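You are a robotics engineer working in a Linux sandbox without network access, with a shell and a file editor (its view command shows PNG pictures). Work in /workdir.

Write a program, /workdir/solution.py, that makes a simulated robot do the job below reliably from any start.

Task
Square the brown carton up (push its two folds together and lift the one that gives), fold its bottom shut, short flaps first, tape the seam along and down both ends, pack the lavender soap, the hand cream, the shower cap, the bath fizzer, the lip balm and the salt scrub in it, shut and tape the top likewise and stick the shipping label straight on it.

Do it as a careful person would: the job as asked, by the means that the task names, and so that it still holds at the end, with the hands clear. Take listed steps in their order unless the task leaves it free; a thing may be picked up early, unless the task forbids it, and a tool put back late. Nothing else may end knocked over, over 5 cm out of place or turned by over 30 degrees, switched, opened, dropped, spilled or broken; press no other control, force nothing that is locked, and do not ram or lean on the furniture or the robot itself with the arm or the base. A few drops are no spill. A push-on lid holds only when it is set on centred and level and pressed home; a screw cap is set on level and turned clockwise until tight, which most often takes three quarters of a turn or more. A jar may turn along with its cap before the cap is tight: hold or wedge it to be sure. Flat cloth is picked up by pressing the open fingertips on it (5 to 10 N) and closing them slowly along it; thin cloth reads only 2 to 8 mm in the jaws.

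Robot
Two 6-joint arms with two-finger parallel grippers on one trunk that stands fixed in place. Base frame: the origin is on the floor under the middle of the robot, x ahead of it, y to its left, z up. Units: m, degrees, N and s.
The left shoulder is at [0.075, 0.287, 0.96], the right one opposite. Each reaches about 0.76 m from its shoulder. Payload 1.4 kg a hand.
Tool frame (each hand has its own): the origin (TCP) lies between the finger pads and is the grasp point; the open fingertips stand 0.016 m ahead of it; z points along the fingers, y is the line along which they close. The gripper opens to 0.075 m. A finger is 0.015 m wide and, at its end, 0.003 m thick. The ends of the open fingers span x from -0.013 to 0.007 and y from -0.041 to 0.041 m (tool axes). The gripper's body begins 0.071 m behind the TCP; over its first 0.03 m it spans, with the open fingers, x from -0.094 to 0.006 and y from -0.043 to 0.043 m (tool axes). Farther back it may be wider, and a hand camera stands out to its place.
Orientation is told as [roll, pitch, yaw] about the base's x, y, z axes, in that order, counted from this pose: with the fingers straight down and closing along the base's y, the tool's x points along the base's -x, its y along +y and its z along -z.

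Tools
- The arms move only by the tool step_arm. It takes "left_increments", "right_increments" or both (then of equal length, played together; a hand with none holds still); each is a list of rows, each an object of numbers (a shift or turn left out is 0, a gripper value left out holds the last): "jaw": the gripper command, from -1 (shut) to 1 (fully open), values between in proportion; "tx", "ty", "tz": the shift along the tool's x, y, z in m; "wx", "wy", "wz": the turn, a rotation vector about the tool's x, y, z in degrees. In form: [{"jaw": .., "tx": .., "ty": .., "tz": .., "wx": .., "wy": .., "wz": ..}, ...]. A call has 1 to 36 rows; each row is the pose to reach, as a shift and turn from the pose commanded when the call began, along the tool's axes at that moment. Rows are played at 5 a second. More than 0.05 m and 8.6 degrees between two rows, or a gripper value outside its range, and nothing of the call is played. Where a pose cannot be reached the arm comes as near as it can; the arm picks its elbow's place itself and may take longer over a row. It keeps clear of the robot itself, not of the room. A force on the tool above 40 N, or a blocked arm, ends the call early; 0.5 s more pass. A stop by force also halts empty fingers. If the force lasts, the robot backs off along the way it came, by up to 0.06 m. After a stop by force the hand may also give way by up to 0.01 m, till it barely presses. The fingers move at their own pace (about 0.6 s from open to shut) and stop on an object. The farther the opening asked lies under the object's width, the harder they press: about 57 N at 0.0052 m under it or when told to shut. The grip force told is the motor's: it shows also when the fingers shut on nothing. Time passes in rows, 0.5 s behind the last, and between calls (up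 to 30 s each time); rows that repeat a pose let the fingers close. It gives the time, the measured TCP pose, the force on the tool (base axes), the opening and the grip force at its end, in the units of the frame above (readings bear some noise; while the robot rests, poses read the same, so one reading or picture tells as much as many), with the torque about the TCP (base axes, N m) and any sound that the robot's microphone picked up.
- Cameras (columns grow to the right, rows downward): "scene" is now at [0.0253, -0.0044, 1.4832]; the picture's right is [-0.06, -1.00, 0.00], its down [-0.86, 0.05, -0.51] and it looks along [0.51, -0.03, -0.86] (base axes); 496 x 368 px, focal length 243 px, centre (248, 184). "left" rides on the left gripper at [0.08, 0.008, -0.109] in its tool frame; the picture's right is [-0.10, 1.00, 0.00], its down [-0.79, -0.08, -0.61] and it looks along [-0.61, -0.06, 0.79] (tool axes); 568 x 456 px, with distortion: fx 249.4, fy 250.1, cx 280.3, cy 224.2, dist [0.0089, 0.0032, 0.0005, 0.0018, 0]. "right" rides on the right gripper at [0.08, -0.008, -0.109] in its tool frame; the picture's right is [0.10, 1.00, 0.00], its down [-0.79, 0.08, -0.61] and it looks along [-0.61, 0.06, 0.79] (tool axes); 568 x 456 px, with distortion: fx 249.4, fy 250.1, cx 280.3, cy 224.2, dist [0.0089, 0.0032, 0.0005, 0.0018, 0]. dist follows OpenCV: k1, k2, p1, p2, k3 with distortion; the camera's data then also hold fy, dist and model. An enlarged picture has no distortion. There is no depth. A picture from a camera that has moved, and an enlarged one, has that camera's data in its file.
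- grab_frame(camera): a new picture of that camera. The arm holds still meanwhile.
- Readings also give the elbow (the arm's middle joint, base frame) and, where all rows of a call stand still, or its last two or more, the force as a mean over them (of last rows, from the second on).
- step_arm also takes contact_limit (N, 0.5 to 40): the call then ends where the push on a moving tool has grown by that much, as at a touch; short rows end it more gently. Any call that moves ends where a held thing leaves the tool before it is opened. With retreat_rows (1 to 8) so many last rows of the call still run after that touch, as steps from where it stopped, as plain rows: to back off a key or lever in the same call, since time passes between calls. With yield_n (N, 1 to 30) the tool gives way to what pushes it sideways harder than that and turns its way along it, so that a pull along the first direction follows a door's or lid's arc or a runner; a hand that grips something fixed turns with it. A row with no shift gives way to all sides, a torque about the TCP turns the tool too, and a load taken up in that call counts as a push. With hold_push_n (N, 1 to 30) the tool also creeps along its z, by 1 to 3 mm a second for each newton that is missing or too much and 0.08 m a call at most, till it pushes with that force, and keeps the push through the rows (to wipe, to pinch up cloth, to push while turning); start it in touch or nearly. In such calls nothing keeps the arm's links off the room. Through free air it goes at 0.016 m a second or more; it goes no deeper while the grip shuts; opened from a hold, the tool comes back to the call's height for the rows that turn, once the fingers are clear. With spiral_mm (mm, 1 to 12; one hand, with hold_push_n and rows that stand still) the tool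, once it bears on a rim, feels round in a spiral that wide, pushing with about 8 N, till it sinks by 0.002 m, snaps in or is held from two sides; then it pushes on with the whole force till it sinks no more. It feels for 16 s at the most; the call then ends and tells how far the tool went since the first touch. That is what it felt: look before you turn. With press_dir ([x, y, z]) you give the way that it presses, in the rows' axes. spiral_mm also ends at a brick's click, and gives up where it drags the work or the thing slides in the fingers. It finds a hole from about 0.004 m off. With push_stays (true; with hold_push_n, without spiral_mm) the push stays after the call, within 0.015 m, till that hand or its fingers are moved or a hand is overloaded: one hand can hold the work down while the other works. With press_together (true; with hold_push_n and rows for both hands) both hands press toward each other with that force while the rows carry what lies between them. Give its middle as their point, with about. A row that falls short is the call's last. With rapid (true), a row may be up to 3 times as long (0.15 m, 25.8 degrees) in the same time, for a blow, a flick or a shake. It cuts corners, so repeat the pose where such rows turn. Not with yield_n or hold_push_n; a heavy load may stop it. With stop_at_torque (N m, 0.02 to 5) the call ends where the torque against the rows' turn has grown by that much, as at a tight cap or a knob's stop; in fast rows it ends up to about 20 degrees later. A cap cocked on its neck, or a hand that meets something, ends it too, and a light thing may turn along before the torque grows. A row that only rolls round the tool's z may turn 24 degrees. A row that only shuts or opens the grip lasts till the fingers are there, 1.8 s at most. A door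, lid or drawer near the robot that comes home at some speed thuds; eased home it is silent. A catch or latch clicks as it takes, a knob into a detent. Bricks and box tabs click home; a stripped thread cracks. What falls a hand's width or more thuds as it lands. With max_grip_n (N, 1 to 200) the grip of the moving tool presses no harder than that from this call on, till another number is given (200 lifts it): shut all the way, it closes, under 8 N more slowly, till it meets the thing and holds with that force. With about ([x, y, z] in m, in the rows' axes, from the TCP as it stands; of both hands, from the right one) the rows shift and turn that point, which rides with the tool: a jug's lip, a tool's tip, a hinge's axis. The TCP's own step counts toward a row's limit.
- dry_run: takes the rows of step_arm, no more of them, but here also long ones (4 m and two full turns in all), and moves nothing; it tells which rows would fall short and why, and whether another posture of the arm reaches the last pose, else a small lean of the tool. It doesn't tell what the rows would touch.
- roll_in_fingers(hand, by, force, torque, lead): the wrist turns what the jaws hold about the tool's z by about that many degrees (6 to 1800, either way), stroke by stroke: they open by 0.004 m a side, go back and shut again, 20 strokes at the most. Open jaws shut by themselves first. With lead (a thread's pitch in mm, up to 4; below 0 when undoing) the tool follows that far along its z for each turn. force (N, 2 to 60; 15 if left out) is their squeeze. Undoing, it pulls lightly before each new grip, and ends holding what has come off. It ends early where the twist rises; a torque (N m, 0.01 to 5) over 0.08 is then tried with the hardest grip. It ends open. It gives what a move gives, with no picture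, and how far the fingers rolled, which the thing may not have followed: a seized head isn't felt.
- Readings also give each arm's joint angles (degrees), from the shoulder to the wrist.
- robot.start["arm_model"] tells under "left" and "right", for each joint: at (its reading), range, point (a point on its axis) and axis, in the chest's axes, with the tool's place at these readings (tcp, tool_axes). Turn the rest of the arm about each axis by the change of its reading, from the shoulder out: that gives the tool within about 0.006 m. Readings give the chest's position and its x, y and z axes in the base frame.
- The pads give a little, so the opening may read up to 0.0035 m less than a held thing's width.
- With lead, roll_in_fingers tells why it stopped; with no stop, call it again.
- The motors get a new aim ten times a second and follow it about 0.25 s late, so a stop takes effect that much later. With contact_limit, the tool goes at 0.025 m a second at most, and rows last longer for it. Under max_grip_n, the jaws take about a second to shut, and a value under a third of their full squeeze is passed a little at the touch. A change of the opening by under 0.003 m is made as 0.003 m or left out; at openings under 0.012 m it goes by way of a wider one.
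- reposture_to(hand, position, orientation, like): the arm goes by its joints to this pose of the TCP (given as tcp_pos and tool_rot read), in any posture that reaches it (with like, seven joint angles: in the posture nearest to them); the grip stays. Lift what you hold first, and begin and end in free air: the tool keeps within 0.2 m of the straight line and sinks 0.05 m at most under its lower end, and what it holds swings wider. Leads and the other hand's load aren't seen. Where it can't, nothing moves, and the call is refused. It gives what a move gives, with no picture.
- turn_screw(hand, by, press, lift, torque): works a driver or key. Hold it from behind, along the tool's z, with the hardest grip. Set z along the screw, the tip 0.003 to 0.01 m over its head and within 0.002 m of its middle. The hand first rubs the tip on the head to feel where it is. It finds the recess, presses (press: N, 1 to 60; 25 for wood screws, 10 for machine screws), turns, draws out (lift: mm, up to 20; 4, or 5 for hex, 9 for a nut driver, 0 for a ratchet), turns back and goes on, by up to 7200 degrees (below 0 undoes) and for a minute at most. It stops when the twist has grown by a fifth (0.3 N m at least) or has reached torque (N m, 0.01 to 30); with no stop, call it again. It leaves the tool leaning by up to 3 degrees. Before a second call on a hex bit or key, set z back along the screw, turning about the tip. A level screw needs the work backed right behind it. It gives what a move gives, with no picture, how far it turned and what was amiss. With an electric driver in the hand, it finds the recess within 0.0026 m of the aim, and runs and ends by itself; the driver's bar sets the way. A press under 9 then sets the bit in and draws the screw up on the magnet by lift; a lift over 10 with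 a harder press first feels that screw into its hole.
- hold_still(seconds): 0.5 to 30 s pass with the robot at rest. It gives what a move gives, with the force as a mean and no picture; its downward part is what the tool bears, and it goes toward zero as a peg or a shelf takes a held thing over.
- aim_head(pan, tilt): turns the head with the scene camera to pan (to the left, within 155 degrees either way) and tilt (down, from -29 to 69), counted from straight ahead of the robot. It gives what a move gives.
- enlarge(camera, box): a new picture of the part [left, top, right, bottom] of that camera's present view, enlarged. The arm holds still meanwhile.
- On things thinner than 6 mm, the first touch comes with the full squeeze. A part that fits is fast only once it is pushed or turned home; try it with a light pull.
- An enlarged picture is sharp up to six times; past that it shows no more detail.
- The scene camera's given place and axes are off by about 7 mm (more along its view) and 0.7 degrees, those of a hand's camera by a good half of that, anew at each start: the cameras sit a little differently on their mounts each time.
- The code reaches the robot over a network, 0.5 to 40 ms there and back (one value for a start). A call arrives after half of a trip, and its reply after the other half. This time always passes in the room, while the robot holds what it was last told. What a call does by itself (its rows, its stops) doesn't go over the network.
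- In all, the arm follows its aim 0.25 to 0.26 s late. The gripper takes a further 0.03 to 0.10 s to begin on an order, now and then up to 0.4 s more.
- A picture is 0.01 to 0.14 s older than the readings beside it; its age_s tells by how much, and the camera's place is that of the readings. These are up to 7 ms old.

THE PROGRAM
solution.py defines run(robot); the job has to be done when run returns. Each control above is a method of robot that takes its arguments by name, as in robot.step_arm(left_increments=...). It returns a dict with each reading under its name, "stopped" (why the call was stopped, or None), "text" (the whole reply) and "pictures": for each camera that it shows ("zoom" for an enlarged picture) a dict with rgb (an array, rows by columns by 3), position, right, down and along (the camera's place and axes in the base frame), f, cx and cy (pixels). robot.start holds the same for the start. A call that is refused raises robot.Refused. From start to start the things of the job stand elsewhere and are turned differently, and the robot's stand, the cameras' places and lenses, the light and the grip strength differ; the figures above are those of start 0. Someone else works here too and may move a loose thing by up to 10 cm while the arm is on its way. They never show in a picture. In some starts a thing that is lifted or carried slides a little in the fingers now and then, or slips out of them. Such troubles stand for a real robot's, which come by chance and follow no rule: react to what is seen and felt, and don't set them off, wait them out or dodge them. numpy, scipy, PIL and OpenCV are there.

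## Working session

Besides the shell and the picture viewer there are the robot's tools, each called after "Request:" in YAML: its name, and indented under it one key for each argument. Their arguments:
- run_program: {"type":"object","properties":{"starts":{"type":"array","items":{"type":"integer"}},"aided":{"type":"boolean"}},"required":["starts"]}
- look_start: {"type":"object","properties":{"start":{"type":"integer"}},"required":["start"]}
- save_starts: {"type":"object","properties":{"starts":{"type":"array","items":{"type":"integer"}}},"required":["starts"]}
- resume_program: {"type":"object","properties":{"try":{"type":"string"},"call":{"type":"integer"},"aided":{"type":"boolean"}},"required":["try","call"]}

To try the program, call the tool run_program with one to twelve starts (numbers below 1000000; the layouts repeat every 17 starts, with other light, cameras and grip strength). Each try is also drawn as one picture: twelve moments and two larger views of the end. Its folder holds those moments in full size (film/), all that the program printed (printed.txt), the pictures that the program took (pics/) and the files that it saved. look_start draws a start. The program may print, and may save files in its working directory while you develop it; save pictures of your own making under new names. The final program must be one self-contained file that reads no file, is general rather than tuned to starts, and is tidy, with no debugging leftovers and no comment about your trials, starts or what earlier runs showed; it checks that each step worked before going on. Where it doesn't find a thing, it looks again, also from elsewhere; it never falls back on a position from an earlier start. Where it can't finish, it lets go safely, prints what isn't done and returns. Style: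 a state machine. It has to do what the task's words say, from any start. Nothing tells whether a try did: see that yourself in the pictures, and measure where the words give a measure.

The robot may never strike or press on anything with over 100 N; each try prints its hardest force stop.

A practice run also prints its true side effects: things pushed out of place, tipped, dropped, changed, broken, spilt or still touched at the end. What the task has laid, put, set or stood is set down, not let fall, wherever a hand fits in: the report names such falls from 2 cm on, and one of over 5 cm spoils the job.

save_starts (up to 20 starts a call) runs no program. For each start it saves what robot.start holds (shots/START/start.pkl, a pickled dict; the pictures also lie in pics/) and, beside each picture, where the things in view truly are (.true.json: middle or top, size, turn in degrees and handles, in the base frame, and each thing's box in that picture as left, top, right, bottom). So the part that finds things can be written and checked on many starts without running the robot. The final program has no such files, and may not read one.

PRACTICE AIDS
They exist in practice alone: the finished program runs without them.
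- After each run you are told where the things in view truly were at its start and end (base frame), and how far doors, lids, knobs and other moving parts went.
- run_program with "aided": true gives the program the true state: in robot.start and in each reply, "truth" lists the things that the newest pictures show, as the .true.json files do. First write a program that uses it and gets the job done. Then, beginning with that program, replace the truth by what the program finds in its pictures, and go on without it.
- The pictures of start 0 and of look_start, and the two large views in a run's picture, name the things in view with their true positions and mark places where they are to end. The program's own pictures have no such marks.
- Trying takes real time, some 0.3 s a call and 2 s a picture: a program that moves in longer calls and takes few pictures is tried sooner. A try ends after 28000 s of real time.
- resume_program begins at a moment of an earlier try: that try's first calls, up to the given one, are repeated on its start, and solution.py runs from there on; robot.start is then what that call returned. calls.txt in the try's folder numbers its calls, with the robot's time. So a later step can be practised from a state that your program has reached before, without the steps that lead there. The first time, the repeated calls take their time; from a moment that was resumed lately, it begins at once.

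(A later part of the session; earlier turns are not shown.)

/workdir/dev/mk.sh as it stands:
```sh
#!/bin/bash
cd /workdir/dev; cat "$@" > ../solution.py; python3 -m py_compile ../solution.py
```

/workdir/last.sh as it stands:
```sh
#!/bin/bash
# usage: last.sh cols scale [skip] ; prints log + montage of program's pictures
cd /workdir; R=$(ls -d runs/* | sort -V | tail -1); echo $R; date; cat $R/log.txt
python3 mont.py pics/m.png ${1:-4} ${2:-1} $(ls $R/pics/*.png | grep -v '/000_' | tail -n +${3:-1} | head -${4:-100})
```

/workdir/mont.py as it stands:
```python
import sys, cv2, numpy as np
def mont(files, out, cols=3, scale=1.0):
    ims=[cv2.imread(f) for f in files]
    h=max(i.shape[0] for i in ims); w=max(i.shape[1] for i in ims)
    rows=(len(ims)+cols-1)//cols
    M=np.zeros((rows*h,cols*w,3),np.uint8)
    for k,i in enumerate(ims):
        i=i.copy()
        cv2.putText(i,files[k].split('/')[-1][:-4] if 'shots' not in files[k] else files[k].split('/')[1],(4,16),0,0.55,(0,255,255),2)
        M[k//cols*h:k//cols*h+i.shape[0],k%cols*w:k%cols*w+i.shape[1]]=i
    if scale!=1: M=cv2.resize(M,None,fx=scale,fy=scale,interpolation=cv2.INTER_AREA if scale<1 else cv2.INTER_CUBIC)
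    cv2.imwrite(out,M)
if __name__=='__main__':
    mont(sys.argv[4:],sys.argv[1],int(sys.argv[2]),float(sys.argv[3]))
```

```bash
cd /workdir; ./last.sh 4 0.8 3
```

```text
runs/050_start11
[238] (-0.126, 0.121, 0) l [-133    0  119] e[-7  0 -2] 2d F[ 5  3 -1] w22 | r [ 25   7 182] e[-1  3 -4] 1d F[  0   0 -14] w65
[239] (-0.126, 0.121, 0) l [-133    1  120] e[-8  1 -1] 1d F[2 3 2] w22 | r [ 25   7 182] e[-1  3 -4] 1d F[  0   1 -14] w65
   call 240 | heard: rip
[240] (-0.126, 0.141, 0) l [-133   -7  149] e[-8 -7  8] 2d F[4 1 3] w22 | r [ 25   7 182] e[-1  3 -4] 1d F[  0   1 -14] w65
   call 241 | heard: rip
[241] (-0.126, 0.164, 0) l [-133   -2  168] e[-7 -2  4] 1d F[5 0 2] w22 | r [ 25   7 182] e[-1  3 -4] 1d F[  1   1 -15] w65
[242] (-0.126, 0.181, 0) l [-108    0  187] e[17  0  6] 5d F[0 0 2] w22 | r [ 25   7 182] e[-1  3 -4] 1d F[  0   0 -15] w65
[243] (-0.126, 0.195, 0) l [-89   7 193] e[36  7 -1] 5d F[1 0 1] w22 | r [ 25   7 182] e[-1  3 -4] 1d F[  0   0 -14] w65
   call 244 | heard: rip
[244] (-0.105, 0.192, 0) l [-83  10 187] e[22 10 -5] 3d F[ 1  2 -4] w22 | r [ 25   7 182] e[-1  3 -4] 1d F[  1   1 -14] w65
[245] (-0.085, 0.192, 0) l [-78   4 187] e[ 7  4 -5] 1d F[ 1 -1 -7] w22 | r [ 25   7 182] e[-1  3 -4] 1d F[ -1   0 -15] w65
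   call 246 | heard: rip
[246] (-0.07, 0.192, 0) l [-71   1 186] e[-1  1 -5] 1d F[ 1 -1 -4] w22 | r [ 25   7 182] e[-2  3 -4] 1d F[ -1   0 -14] w65
       [348  82 866]y-144t90 bB=90 bw=92 fB=90 fT=2 rB=90 red tape gun [ 300  -55 1072] y-40 t91 z[ 918 1226] rw=88
MARK top 249
   choose right 2070 room 34 clear 15 apart 9000
[254] aside l [-71   3 187] e[0 1 1] 0d F[ 0  1 -7] w22 | r [ 10 -55 183] e[ 0  3 -1] 1d F[  2  -1 -13] w0
       [349  82 866]y-144t90 bB=90 bw=92 fB=90 rB=90 rT=-0 red tape gun [ 299  -53 1072] y-49 t91 z[ 918 1226] rw=88
   call 256 | heard: rip
[256] (-0.04, 0.192, 8) l [-26   8 186] e[14  8 -6] 3d F[ 1 -2 -3] w22 | r [ 10 -55 184] e[0 3 0] 1d F[  2   0 -14] w0
   call 257 | heard: rip
[257] (-0.01, 0.192, 19) l [ -8   3 186] e[ 2  3 -6] 1d F[ 2 -3 -3] w22 | r [ 10 -55 184] e[0 3 0] 1d F[  1  -1 -14] w0
   call 258 | heard: rip
[258] (0.02, 0.192, 30) l [ 17   1 185] e[-3  1 -6] 1d F[ 1 -1 -7] w22 | r [ 10 -55 183] e[ 0  3 -1] 1d F[  1  -1 -14] w0
   call 259 | heard: rip
[259] (0.05, 0.192, 42) l [ 44   2 185] e[-6  2 -6] 2d F[ 2  1 -7] w22 | r [  9 -55 183] e[-1  3 -1] 1d F[  0   0 -15] w0
   call 260 | heard: rip
[260] (0.08, 0.192, 53) l [ 76   0 184] e[-4  0 -7] 1d F[ 4 -2 -5] w22 | r [  9 -55 183] e[-1  3 -1] 1d F[  0  -1 -15] w0
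   call 261 | heard: rip
[261] (0.1, 0.192, 62) l [ 98   0 185] e[-2  0 -7] 1d F[ 5 -2 -7] w22 | r [  9 -55 183] e[-1  3 -1] 1d F[  1   0 -14] w0
       [349  81 866]y-144t90 bB=90 bw=92 fB=90 lB=90 rB=90 red tape gun [ 565  134 1042] y-143 t90 z[ 914 1170] rw=88
       [349  81 866]y-144t90 bB=90 bT=1 bw=92 fB=90 lB=90 rB=90 red tape gun [ 565  134 1042] y-143 t90 z[ 914 1170]
[264] (0.115, 0.192, 64) l [123   0 174] e[  8   0 -18] 3d F[ 3 -2 -1] w22 | r [  9 -55 184] e[-1  3  0] 1d F[  1   0 -13] w0
[265] (0.129, 0.192, 64) l [136  -1 166] e[  8  -1 -26] 3d F[ 4 -2  1] w22 | r [  9 -55 184] e[-1  3  0] 1d F[  1   0 -14] w0
[266] (0.126, 0.171, 64) l [113   9 149] e[-12   9 -22] 3d F[ 0 -1 -1] w22 | r [  9 -55 184] e[-1  3  0] 1d F[  0  -1 -14] w0
   call 267 | heard: rip
[267] (0.126, 0.156, 64) l [110   5 149] e[-15   5  -7] 2d F[-7  2  2] w22 | r [ 10 -55 184] e[0 3 0] 1d F[  1  -1 -14] w0
[268] (0.126, 0.136, 64) l [110   2 142] e[-16   2   6] 1d F[-2  1 -2] w22 | r [  9 -55 184] e[-1  3  0] 1d F[  0   0 -14] w0
[269] (0.126, 0.121, 64) l [110   0 128] e[-16   0   7] 1d F[-2  0 -2] w22 | r [  9 -55 184] e[-1  3  0] 1d F[  0   0 -15] w0
       [345  79 866]y-143t90 bB=90 bw=92 fB=90 lB=90 lw=88 rB=90 red tape gun [579 146 984] y-144 t91 z[ 859 1108]
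       [345  79 866]y-143t90 bB=90 bw=92 fB=90 lB=90 lw=88 rB=90 red tape gun [579 146 984] y-144 t91 z[ 859 1108]
MARK down 271
[272] (0.128, 0.121, 50) l [111  -1 124] e[-17  -1   3] 1d F[-3  0  0] w22 | r [ 10 -55 184] e[0 3 0] 1d F[  0   0 -14] w0
   call 273 | heard: snap
[273] (0.132, 0.119, 40) l [112   1 125] e[-20   1   6] 1d F[-6  3  1] w22 | r [ 10 -55 184] e[0 3 0] 1d F[  1   0 -14] w0
[274] (0.136, 0.116, 30) l [119  -1 118] e[-16  -1   2] 0d F[-3  3  1] w22 | r [  9 -55 184] e[-1  3  0] 1d F[  0   0 -13] w0
[275] (0.141, 0.113, 20) l [134  -2 119] e[-7 -2  6] 2d F[-5  1 -2] w22 | r [  9 -55 184] e[-1  3  0] 1d F[  0   0 -14] w0
[276] (0.145, 0.106, 15) l [148  -6 116] e[ 3 -6 10] 3d F[-6  1 -5] w22 | r [  9 -55 184] e[-1  3  0] 1d F[  0   0 -14] w0
       [345  79 866]y-143t90 bB=90 bT=1 bw=92 fB=90 rB=90 red tape gun [ 509   94 1012] y-131 t93 z[ 847 1176] rw=88
[278] off l [166   3 108] e[0 3 2] 1d F[ 3 -1  0] w22 | r [  9 -55 184] e[-1  3  0] 1d F[  0   1 -15] w0
[279] off l [165   3 223] e[-1  3 -3] 1d F[0 0 1] w22 | r [  9 -55 184] e[-1  3  0] 1d F[  0  -1 -14] w0
       [345  79 866]y-143t90 bB=90 bw=92 fB=90 lB=90 rB=90 red tape gun [ 534  115 1121] y-142 t91 z[ 955 1287] rw=88
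       [345  79 866]y-143t90 bB=90 bw=92 fB=90 lB=90 rB=90 red tape gun [ 534  115 1121] y-142 t91 z[ 955 1287] rw=88
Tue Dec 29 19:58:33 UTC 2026
```

```bash
cd /workdir; ls; ls src dev; wc -l src/*.py; cat mk.sh src/mk.sh 2>/dev/null; cat last.sh; ls runs | tail -5
```

```text
__pycache__
dev
last.sh
mont.py
pics
runs
shots
solution.py
src
start0
dev:
ba0.pkl
ba1003.pkl
ba11.pkl
ba28.pkl
ba5.pkl
base.py
c1.py
c2.py
c3.py
c4.py
c5.py
e1.py
e10.py
e11.py
e12.py
e13.py
e14.py
e15.py
e16.py
e17.py
e18.py
e19.py
e2.py
e20.py
e3.py
e4.py
e5.py
e6.py
e7.py
e8.py
e9.py
fastik.py
k1.py
k2.py
k3.py
k4.py
k5.py
k6.py
k7.py
k8.py
lib.py
mk.sh
plan.py
s1.py
s2.py
s3.py
t1.py
tools.py

src:
a_geo.py
b_plan.py
c_arms.py
d_carton.py
dev_rig.py
f_flaps.py
g_tape.py
lib.py
mk.sh
x1.py
x2.py
  187 src/a_geo.py
  129 src/b_plan.py
  166 src/c_arms.py
   25 src/d_carton.py
   74 src/dev_rig.py
  135 src/f_flaps.py
   69 src/g_tape.py
    4 src/lib.py
   20 src/x1.py
   15 src/x2.py
  824 total
#!/bin/bash
cd /workdir/src; cat [a-z]_*.py dev_rig.py "$@" > /workdir/solution.py; python3 -c "import ast;ast.parse(open('/workdir/solution.py').read())"
#!/bin/bash
# usage: last.sh cols scale [skip] ; prints log + montage of program's pictures
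cd /workdir; R=$(ls -d runs/* | sort -V | tail -1); echo $R; date; cat $R/log.txt
python3 mont.py pics/m.png ${1:-4} ${2:-1} $(ls $R/pics/*.png | grep -v '/000_' | tail -n +${3:-1} | head -${4:-100})
046_start11
047_start11
048_start11
049_start11
050_start11
```

```bash
cd /workdir/src; cat a_geo.py b_plan.py c_arms.py
```

```text
import cv2
import numpy as np
from scipy import sparse
from scipy.sparse.csgraph import connected_components
from scipy.spatial.transform import Rotation

# ---------------------------------------------------------------- geometry

X, Y, Z = np.eye(3)
TABLE = 0.74


class Trouble(Exception):
    """A step did not work."""


def V(*a):
    return np.array(a, float)


def unit(v):
    return np.asarray(v, float) / np.linalg.norm(v)


def sin(deg):
    return np.sin(np.radians(deg))


def cos(deg):
    return np.cos(np.radians(deg))


def wrap(deg, period=360):
    return (deg + period / 2) % period - period / 2


def heading(v):
    return np.degrees(np.arctan2(v[1], v[0]))


def turn(axis, deg):
    return Rotation.from_rotvec(unit(axis) * np.radians(deg)).as_matrix()


def spin(k, deg):
    """Turns about axis k by an angle or an array of angles."""
    R = np.zeros(np.shape(deg) + (3, 3))
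    i, j = (k + 1) % 3, (k + 2) % 3
    R[..., k, k] = 1
    R[..., i, i] = R[..., j, j] = cos(deg)
    R[..., j, i], R[..., i, j] = sin(deg), -sin(deg)
    return R


def axes(z, x=None, y=None):
    z = unit(z)
    x = np.cross(y, z) if x is None else x
    x = unit(x - z * np.dot(x, z))
    return np.column_stack([x, np.cross(z, x), z])


def pose(p=(0, 0, 0), R=np.eye(3)):
    T = np.eye(4)
    T[:3, :3], T[:3, 3] = R, p
    return T


def flat(x, y, yaw, z=TABLE):
    return pose([x, y, z], spin(2, yaw))


def inv(T):
    return pose(-T[:3, :3].T @ T[:3, 3], T[:3, :3].T)


def at(T, p):
    return np.asarray(p, float) @ T[:3, :3].T + T[:3, 3]


def shifted(T, d):
    return pose(T[:3, 3] + d, T[:3, :3])


def about(T, point, axis, deg):
    R = turn(axis, deg)
    return pose(point + R @ (T[:3, 3] - point), R @ T[:3, :3])


def rotvec(R):
    return Rotation.from_matrix(R).as_rotvec()


def gap(A, B):
    """Distance and angle between two poses."""
    return V(np.linalg.norm(A[:3, 3] - B[:3, 3]), np.degrees(np.linalg.norm(rotvec(A[:3, :3].T @ B[:3, :3]))))


def blend(A, B, s):
    R = Rotation.from_rotvec(rotvec(A[:3, :3].T @ B[:3, :3]) * s).as_matrix()
    return pose(A[:3, 3] + s * (B[:3, 3] - A[:3, 3]), A[:3, :3] @ R)


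def block(T, lo, hi):
    """A box given by two corners in the frame T."""
    return inv(T @ pose((V(*lo) + V(*hi)) / 2)), np.abs(V(*hi) - V(*lo)) / 2


# -------------------------------------------------------------- kinematics

HANDS = ('left', 'right')
SIDE = {'left': 1.0, 'right': -1.0}
OTHER = {'left': 'right', 'right': 'left'}
DOWN = np.diag([-1.0, 1, -1])
FLANGE = np.array([[0.0, 0, 1], [0, 1, 0], [-1, 0, 0]])
TOOL = V(0.044, 0, 0.1663)
TIP = V(0, 0, 0.016)
LIMITS = np.array([[-148, 173], [-88, 118], [2, 175], [-88, 88], [2, 178], [-118, 118.0]])
SERVO = np.radians(V(350, 330, 330, 17, 17, 10))   # N m per degree between a joint and its command
FLEX = V(0, 0.04, 0.04, 0.45, 0.85, 0.8)           # degrees per N m that the motors do not read


def rpy(angles):
    return Rotation.from_euler('xyz', angles, degrees=True).as_matrix() @ DOWN


def tip(p, R, side=0.0):
    """The tool pose that has its fingertips, or the one at tool y = side, at p."""
    return pose(np.asarray(p, float) - R @ (TIP + Y * side), R)


def tip_of(T, side=0.0):
    return at(T, TIP + Y * side)


def links(h, Q):
    """For postures Q: the places of the joints from the shoulder out, and the axes of the link behind each."""
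    s = SIDE[h]
    R1 = spin(2, -s * Q[..., 0])
    R2 = R1 @ spin(1, Q[..., 1])
    R3 = R2 @ spin(1, Q[..., 2] - 90)
    R4 = R3 @ spin(1, Q[..., 3])
    R5 = R4 @ spin(2, s * (Q[..., 4] - 90)) @ spin(0, -s * Q[..., 5]) @ FLANGE
    shoulder = V(0.06, 0.3 * s, 0.96) + R1 @ V(0.02, 0, 0)
    elbow = shoulder + R2 @ V(0, 0, 0.264)
    wrist = elbow + R3 @ V(0.245, 0, 0.06)
    return (shoulder, elbow, wrist, wrist + R4 @ V(0.074, 0, 0)), (R2, R3, R4, R5)


def fk(h, q):
    p, R = links(h, q)
    return pose(p[3] + R[3] @ TOOL, R[3])


def ik(h, T):
    """The postures for tool poses, and the room that each leaves to the nearest limit (about in degrees)."""
    s, R = SIDE[h], T[..., :3, :3]
    w = T[..., :3, 3] - R @ TOOL - V(0.06, 0.3 * s, 0.96)
    swing = np.degrees(np.arctan2(w[..., 1], w[..., 0]))
    M = spin(2, -swing) @ R @ FLANGE.T
    yaw = np.degrees(np.arcsin(np.clip(M[..., 1, 0], -1, 1)))
    pitch = np.degrees(np.arctan2(-M[..., 2, 0], M[..., 0, 0]))
    roll = np.degrees(np.arctan2(-M[..., 1, 2], M[..., 1, 1]))
    out, up = np.hypot(w[..., 0], w[..., 1]) - 0.02 - 0.074 * cos(pitch), w[..., 2] + 0.074 * sin(pitch)
    d, a, b = np.hypot(out, up), 0.264, np.hypot(0.245, 0.06)
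    q2 = np.degrees(np.arctan2(out, up) - np.arccos(np.clip((a * a + d * d - b * b) / (2 * a * d), -1, 1)))
    q3 = 180 + np.degrees(np.arctan2(0.06, 0.245) - np.arccos(np.clip((a * a + b * b - d * d) / (2 * a * b), -1, 1)))
    Q = np.stack([-s * swing, q2, q3, wrap(pitch - q2 - q3 + 90), 90 + s * yaw, -s * roll], -1)
    return Q, np.minimum(np.minimum(Q - LIMITS[:, 0], LIMITS[:, 1] - Q).min(-1), (a + b - d) * 333)


def jacobian(h, q, point):
    """The motion of a point on the tool, and the tool's turn, for a radian of each joint."""
    s = SIDE[h]
    p, R = links(h, q)
    axis = np.array([-s * Z, R[0][:, 1], R[0][:, 1], R[0][:, 1], s * R[2][:, 2], -s * R[3][:, 2]])
    origin = np.array([V(0.06, 0.3 * s, 0.96), *p, p[3]])
    return np.r_[np.cross(axis, point - origin).T, axis.T]


def weight(h, q):
    """The torques of the arm's own weight on its joints."""
    (shoulder, elbow, wrist, flange), R = links(h, q)
    parts = [(1.0, (shoulder + elbow) / 2, 2), (0.9, (elbow + wrist) / 2, 3), (0.4, wrist, 3), (0.4, flange, 4),
             (0.8, flange + R[3] @ (TOOL + V(-0.032, 0, -0.092)), 6)]
    return sum(-9.81 * mass * jacobian(h, q, p)[2] * (np.arange(6) < n) for mass, p, n in parts)


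# ---------------------------------------------------------------- planning

FIXED = [block(pose(), (-0.08, -0.425, 0.85), (0.157, 0.425, 0.895)), block(pose(), (-0.075, -0.035, 0.89), (0, 0.035, 1.6)),
         block(pose(), (-0.08, -0.07, 1.4), (0.08, 0.07, 1.6)), block(pose(), (0.1, -1, 0.6), (1.2, 1, TABLE))]
POSTURES = np.array([turn(spin(2, way) @ X, lean) @ spin(2, roll) @ DOWN for lean in range(0, 71, 10)
                     for way in np.linspace(0, 360, max(1, int(36 * sin(lean))), endpoint=False) for roll in range(0, 360, 15)])


def hand_balls(width, tips=True):
    """Balls (x, y, z, radius in the tool frame) that stand for a gripper, with or without its fingertips."""
    finger = ((0.0145, -0.008, 0.0015), (0.003, -0.014, 0.003), (-0.01, -0.022, 0.0045), (-0.03, -0.048, 0.0075),
              (-0.045, -0.074, 0.01), (-0.06, -0.1, 0.012))
    out = [(x, s * (width / 2 + r), z, r) for s in (-1, 1) for z, back, r in finger[0 if tips else 2:]
           for x in np.linspace(back + r, 0.006 - r, 2 + int(-back / 0.03))]
    out += [(x, y, -0.081, 0.011) for x in np.linspace(-0.084, -0.004, 4) for y in (-0.033, 0, 0.033)]
    out += [(-0.044, 0, z, 0.036) for z in (-0.115, -0.14)]
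    return np.array(out + [(0.088, 0, -0.12, 0.02)] + [(x, 0, -0.13, 0.01) for x in (0.005, 0.03, 0.055)])


def balls(h, Q, hand):
    """Centres (postures x balls x 3) and radii of the balls that stand for an arm."""
    (shoulder, elbow, wrist, flange), R = links(h, np.atleast_2d(Q))
    root = elbow + R[1] @ V(0.05, 0, 0.06)
    arm = [shoulder + (elbow - shoulder) * k for k in (0.5, 0.75, 1)] + [root + (wrist - root) * k for k in np.linspace(0, 1, 6)]
    arm += [flange + R[2] @ (Z * z) for z in (0, 0.04, 0.07)]
    tool = flange[:, None] + (hand[:, :3] + TOOL) @ R[3].transpose(0, 2, 1)
    return np.concatenate([np.stack(arm, 1), tool], 1), np.r_[0.05, 0.05, 0.06, [0.04] * 5, 0.047, [0.04] * 3, hand[:, 3]]


def arm_at(h, T, width=0.0):
    P, r = balls(h, ik(h, T)[0], hand_balls(width))
    return P[0], r


def clearance(P, r, blocks, other=None):
    """The least distance of each posture's balls from the boxes and from the balls of the other arm."""
    best = np.full(len(P), 9.0)
    for Ti, half in blocks:
        d = np.abs(at(Ti, P)) - half
        best = np.minimum(best, (np.linalg.norm(np.maximum(d, 0), axis=-1) + np.minimum(d.max(-1), 0) - r).min(1))
    if other is not None:
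        O, radius = other
        d = np.sqrt(np.maximum((P * P).sum(-1)[..., None] + (O * O).sum(-1) - 2 * P @ O.T, 0))
        best = np.minimum(best, (d - r[:, None] - radius).min((1, 2)))
    return best


def route(h, start, goal, hand, blocks, other, margin=0.025):
    """Postures from start to goal that keep the margin, or as much of it as the two ends allow."""
    scale, rng = V(1.5, 1.5, 1.2, 0.7, 0.6, 0.4), np.random.default_rng(0)

    def free(Q):
        return clearance(*balls(h, Q, hand), blocks, other)

    def clear(a, b):
        Q = a + (b - a) * np.linspace(0, 1, 2 + int(np.abs((b - a) * scale).max() / 3))[:, None]
        near_ends = [c + 0.0005 * np.linalg.norm((Q - q) * scale, axis=1) for c, q in zip(ends, (start, goal))]
        return np.all(free(Q) >= np.minimum(margin, np.minimum(*near_ends)))

    ends = np.minimum(free([start, goal]) - 0.002, margin)
    if clear(start, goal):
        return [start, goal]
    trees = [[start]], [[goal]]
    for k in range(2000):
        q = start + (goal - start) * rng.uniform(-0.1, 1.1) + rng.normal(size=6) * (6 + k * 0.04) / scale
        q = np.clip(q, LIMITS[:, 0] + 6, LIMITS[:, 1] - 6)
        if free(q)[0] < margin:
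            continue
        near = [min(tree, key=lambda way: np.linalg.norm((way[-1] - q) * scale) + 10 * len(way)) for tree in trees]
        linked = [clear(way[-1], q) for way in near]
        if all(linked):
            way, out, i = near[0] + [q] + near[1][::-1], [start], 0
            while i < len(way) - 1:
                i = next(j for j in range(len(way) - 1, i, -1) if j == i + 1 or clear(way[i], way[j]))
                out.append(way[i])
            return out
        for tree, way, ok in zip(trees, near, linked):
            if ok:
                tree.append(way + [q])
    raise Trouble(f'there is no free way for the {h} arm')


def trace(h, points, scenes, others=None, width=0.0, side=0.0, cost_of=None, R=POSTURES):
    """Tool poses that take a fingertip through the points with reach and clearance to spare, turning little on the way."""
    hand, quat, stages = hand_balls(width, tips=False), Rotation.from_matrix(R).as_quat(), []
    for k, p in enumerate(points):
        T = np.tile(np.eye(4), (len(R), 1, 1))
        T[:, :3, :3], T[:, :3, 3] = R, p - R @ (TIP + Y * side)
        Q, room = ik(h, T)
        ok = np.flatnonzero(room > min(2, room.max() - 3))
        cost = 2 * np.maximum(0, 1 - room[ok] / 20) ** 2 + (0 if cost_of is None else cost_of(k, R[ok]))
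        clear = clearance(*balls(h, Q[ok], hand), FIXED + list(scenes[k % len(scenes)]))
        cost += 2 * np.maximum(0, 1 - clear / 0.015) ** 2
        keep = np.argsort(cost)[:400]
        ok, cost, clear, back = ok[keep], cost[keep], clear[keep], None
        if others is not None:
            apart = clearance(*balls(h, Q[ok], hand), [], others[k % len(others)])
            cost += 3 * np.maximum(0, 1 - apart / 0.035) ** 2
            clear = np.minimum(clear, apart)  # dev
        if stages:
            move = np.degrees(2 * np.arccos(np.minimum(1, np.abs(quat[ok] @ quat[stages[-1][0]].T))))
            total = stages[-1][1] + move / 60 + 0.3 * (move / 20) ** 2
            back, cost = total.argmin(1), cost + total.min(1)
        stages.append((ok, cost, back, T[ok], room[ok], clear))
    i, out = stages[-1][1].argmin(), []
    notes = []  # dev
    for _, _, back, T, room, clear in stages[::-1]:
        out.append(T[i])
        notes.append(f'{room[i]:.0f}/{clear[i] * 1000:.0f}')  # dev
        i = i if back is None else back[i]
    log('   trace', h, round(stages[-1][1].min(), 1), *notes[::-1])  # dev
    return out[::-1]


def choose(h, options, scenes, width=0.0, other=None, cost=0.0, hand=None):
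    """Which path (options x steps x poses) has the most reach and clearance to spare; scenes holds each step's boxes."""
    Q, room = ik(h, np.asarray(options))
    room, hand = room.min(1), hand_balls(width, tips=False) if hand is None else hand
    ok = np.argsort(np.broadcast_to(cost, len(room)) - np.minimum(room, 20) / 15)[:400]
    clear, apart = np.full(len(room), -1.0), np.full(len(room), 9.0)
    steps = [balls(h, Q[ok, k], hand) for k in range(Q.shape[1])]
    clear[ok] = np.min([clearance(*b, FIXED + list(scenes[k % len(scenes)])) for k, b in enumerate(steps)], 0)
    apart[ok] = np.min([clearance(*b, [], other) for b in steps], 0)
    spare = np.array([room / 15, clear / 0.01, apart / 0.03])
    i = int((np.minimum(spare.min(0), 1) + 0.1 * np.minimum(spare, 2).sum(0) - cost).argmax())
    log('   choose', h, i, f'room {room[i]:.0f} clear {clear[i] * 1000:.0f} apart {apart[i] * 1000:.0f}')  # dev
    return i


# -------------------------------------------------------------------- arms

class Load:
    """What a hand holds, in its tool frame: balls that stand for it, its mass and middle, and the point that does the work."""

    def __init__(self, balls=np.zeros((0, 4)), mass=0.0, middle=TIP, point=TIP):
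        self.balls, self.mass, self.middle, self.point = balls, mass, middle, point


EMPTY = Load()


class Arms:
    """The two arms, addressed by where the tools truly are.

    The joints are soft, so each command is the aim plus a bias that is learnt from the readings
    as the arm goes, plus the lead that it takes to push with a wanted force."""

    def __init__(self, robot):
        self.robot, self.last = robot, robot.start
        self.zero = {h: np.zeros(6) for h in HANDS}
        self.bias = {h: np.zeros(6) for h in HANDS}
        self.push = {h: np.zeros(3) for h in HANDS}
        self.drag = {h: np.zeros(3) for h in HANDS}
        self.load = dict.fromkeys(HANDS, EMPTY)
        self.sent = {h: self.read(h) for h in HANDS}
        self.aim = {h: self.tcp(h) for h in HANDS}

    def call(self, name, **args):
        reply = getattr(self.robot, name)(**args)
        if 'left_tcp_pos' in reply:
            self.last = reply
        return reply

    def read(self, h):
        return pose(self.last[h + '_tcp_pos'], rpy(self.last[h + '_tool_rot']))

    def width(self, h):
        return self.last[h + '_width']

    def strain(self, h):
        """The torques with which the motors press toward their command."""
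        return SERVO * (ik(h, self.sent[h])[0] - ik(h, self.read(h))[0])

    def joints(self, h):
        q = ik(h, self.read(h))[0]
        return q + self.zero[h] + FLEX * (weight(h, q) - self.strain(h))

    def tcp(self, h):
        return fk(h, self.joints(h))

    def force(self, h):
        """The force with which the tool pushes on its work."""
        return -np.array(self.last[h + '_force']) - 9.81 * self.load[h].mass * Z

    def body(self, h):
        P, r = balls(h, self.joints(h), np.r_[hand_balls(self.width(h)), self.load[h].balls])
        return P[0], r

    def command(self, h, T):
        q, load = ik(h, T)[0], self.load[h]
        torque = jacobian(h, q, at(T, load.point))[:3].T @ (self.push[h] + self.drag[h]) + 9.81 * load.mass * jacobian(h, q, at(T, load.middle))[2]
        lead = torque * (1 / SERVO + FLEX)
        return fk(h, q - self.zero[h] - FLEX * weight(h, q) + self.bias[h] + lead)

    def move(self, paths, v=0.2, w=40, rest=0, width=None, **options):
        """Takes each hand through its list of poses, together; tells whether a touch ended it early."""
        paths = {h: P if isinstance(P, list) else [P] for h, P in paths.items()}
        rows = {h: [(self.sent[h], self.aim[h])] for h in paths}
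        for k in range(max(map(len, paths.values()))):
            goal = {h: P[min(k, len(P) - 1)] for h, P in paths.items()}
            ends = {h: (rows[h][-1], (self.command(h, T), T)) for h, T in goal.items()}
            n = max(1, int(np.ceil(max(max(gap(a[0], b[0]) * 5 / (v, w)) for a, b in ends.values()) - 0.01)))
            for h, (a, b) in ends.items():
                rows[h] += [(blend(a[0], b[0], i / n), blend(a[1], b[1], i / n)) for i in range(1, n + 1)]
        rows = {h: R[1:] + R[-1:] * rest for h, R in rows.items()}
        return any(self.send({h: R[k:k + 36] for h, R in rows.items()}, width or {}, options)
                   for k in range(0, max(map(len, rows.values())), 36))

    def send(self, rows, width, options):
        args, before = {}, {h: (self.sent[h], self.aim[h]) for h in rows}
        for h, R in rows.items():
            steps = [inv(self.sent[h]) @ T for T, _ in R]
            values = [map(float, (*D[:3, 3], *np.degrees(rotvec(D[:3, :3])))) for D in steps]
            jaw = {'jaw': float(np.clip(width[h] / 0.0375 - 1, -1, 1))} if h in width else {}
            args[h + '_increments'] = [dict(zip(('tx', 'ty', 'tz', 'wx', 'wy', 'wz'), row), **jaw) for row in values]
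        reply = self.call('step_arm', **args, **options)
        stopped = reply['stopped'] or ''
        for h, R in rows.items():
            self.sent[h], self.aim[h] = R[-1]
            if "row's line" in stopped:
                line = [(blend(a[0], b[0], s), blend(a[1], b[1], s)) for a, b in zip([before[h]] + R, R) for s in np.linspace(0, 1, 11)]
                self.sent[h], self.aim[h] = min(line, key=lambda p: np.hypot(*(gap(p[0], self.read(h)) * (1, 0.002))))
            elif stopped or (h + ' hand out of reach' in reply['text'] and any(gap(self.sent[h], self.read(h)) > (0.005, 2))):
                self.sent[h] = self.read(h)
                self.relax(h)
        if stopped and "row's line" not in stopped:
            raise Trouble(stopped)
        if 'would meet' in reply['text']:
            raise Trouble('an arm is in the way of the other')
        return bool(stopped)

    def error(self, h):
        return at(self.aim[h], self.load[h].point) - at(self.tcp(h), self.load[h].point)

    def learn(self, h, most, gain=0.7):
        """Adds to the bias what the tool is off its aim, or off its force along a wanted push; most (N) bounds it."""
        T, wanted = self.tcp(h), np.linalg.norm(self.push[h])
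        J = jacobian(h, self.joints(h), at(T, self.load[h].point))
        error = np.r_[self.error(h), rotvec(self.aim[h][:3, :3] @ T[:3, :3].T)]
        n = self.push[h] / max(wanted, 1e-9)
        error[:3] -= n * (n @ error[:3])
        step = np.degrees(np.linalg.lstsq(J, error, rcond=0.01)[0]) + J[:3].T @ n * (wanted - n @ self.force(h)) / SERVO
        bound = (V(2, 2, 2, 0.3, 0.3, 0.2) + most * V(0.45, 0.45, 0.4, 0.24, 0.17, 0.08)) / SERVO + (wanted > 0) * V(2, 2, 2, 0, 0, 0)
        self.bias[h] = np.clip(self.bias[h] + gain * step, -bound, bound)

    def follow(self, paths, hold=(), most=12, v=0.08, w=30, **options):
        """Like move, but pose by pose, learning the bias on the way; the hands in hold keep their place."""
        paths = {h: P if isinstance(P, list) else [P] for h, P in paths.items()}
        for k in range(max(map(len, paths.values()))):
            goal = {h: self.aim[h] for h in hold} | {h: P[min(k, len(P) - 1)] for h, P in paths.items()}
            self.move(goal, v, w, **options)
            for h in goal:
                self.learn(h, most)

    def settle(self, *hands, near=0.0012, most=6):
        for _ in range(4):
            if all(np.linalg.norm(self.error(h)) < near for h in hands):
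                return
            for h in hands:
                self.learn(h, most)
            self.move({h: self.aim[h] for h in hands})

    def forget(self, h):
        self.bias[h], self.push[h], self.drag[h] = np.zeros(6), np.zeros(3), np.zeros(3)

    def relax(self, *hands):
        """Stops pushing: the tools are to stay where they are."""
        for h in hands:
            self.aim[h] = self.tcp(h)
            self.forget(h)

    def grip(self, h, width, rows=4, **options):
        self.move({h: self.aim[h]}, rest=rows - 1, width={h: width}, **options)

    def touch(self, h, way, force=3):
        return self.move({h: shifted(self.aim[h], way)}, v=0.02, contact_limit=force)

    def travel(self, h, goal, blocks=(), width=None):
        """Takes a hand through free air to a pose, round the boxes and the other arm."""
        q, room = ik(h, goal)
        if room < 0:
            raise Trouble(f'a pose is out of reach of the {h} arm')
        hand = np.r_[hand_balls(max(self.width(h), width or 0)), self.load[h].balls]
        way, path = route(h, ik(h, self.aim[h])[0], q, hand, FIXED + list(blocks), self.body(OTHER[h])), []
        for a, b in zip(way, way[1:]):
            fine = [fk(h, a + (b - a) * s) for s in np.linspace(0, 1, 11)]
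            n = max(1, int(np.ceil(10 * max(max(gap(A, B) * 5 / (0.2, 38)) for A, B in zip(fine, fine[1:])))))
            path += [fk(h, a + (b - a) * k / n) for k in range(1, n + 1)]
        self.forget(h)
        self.move({h: path}, v=0.24, w=42, width=None if width is None else {h: width})


PARK = {h: pose([0.1, 0.62 * s, 1.0], rpy([0, 0, 60 * s])) for h, s in SIDE.items()}
```

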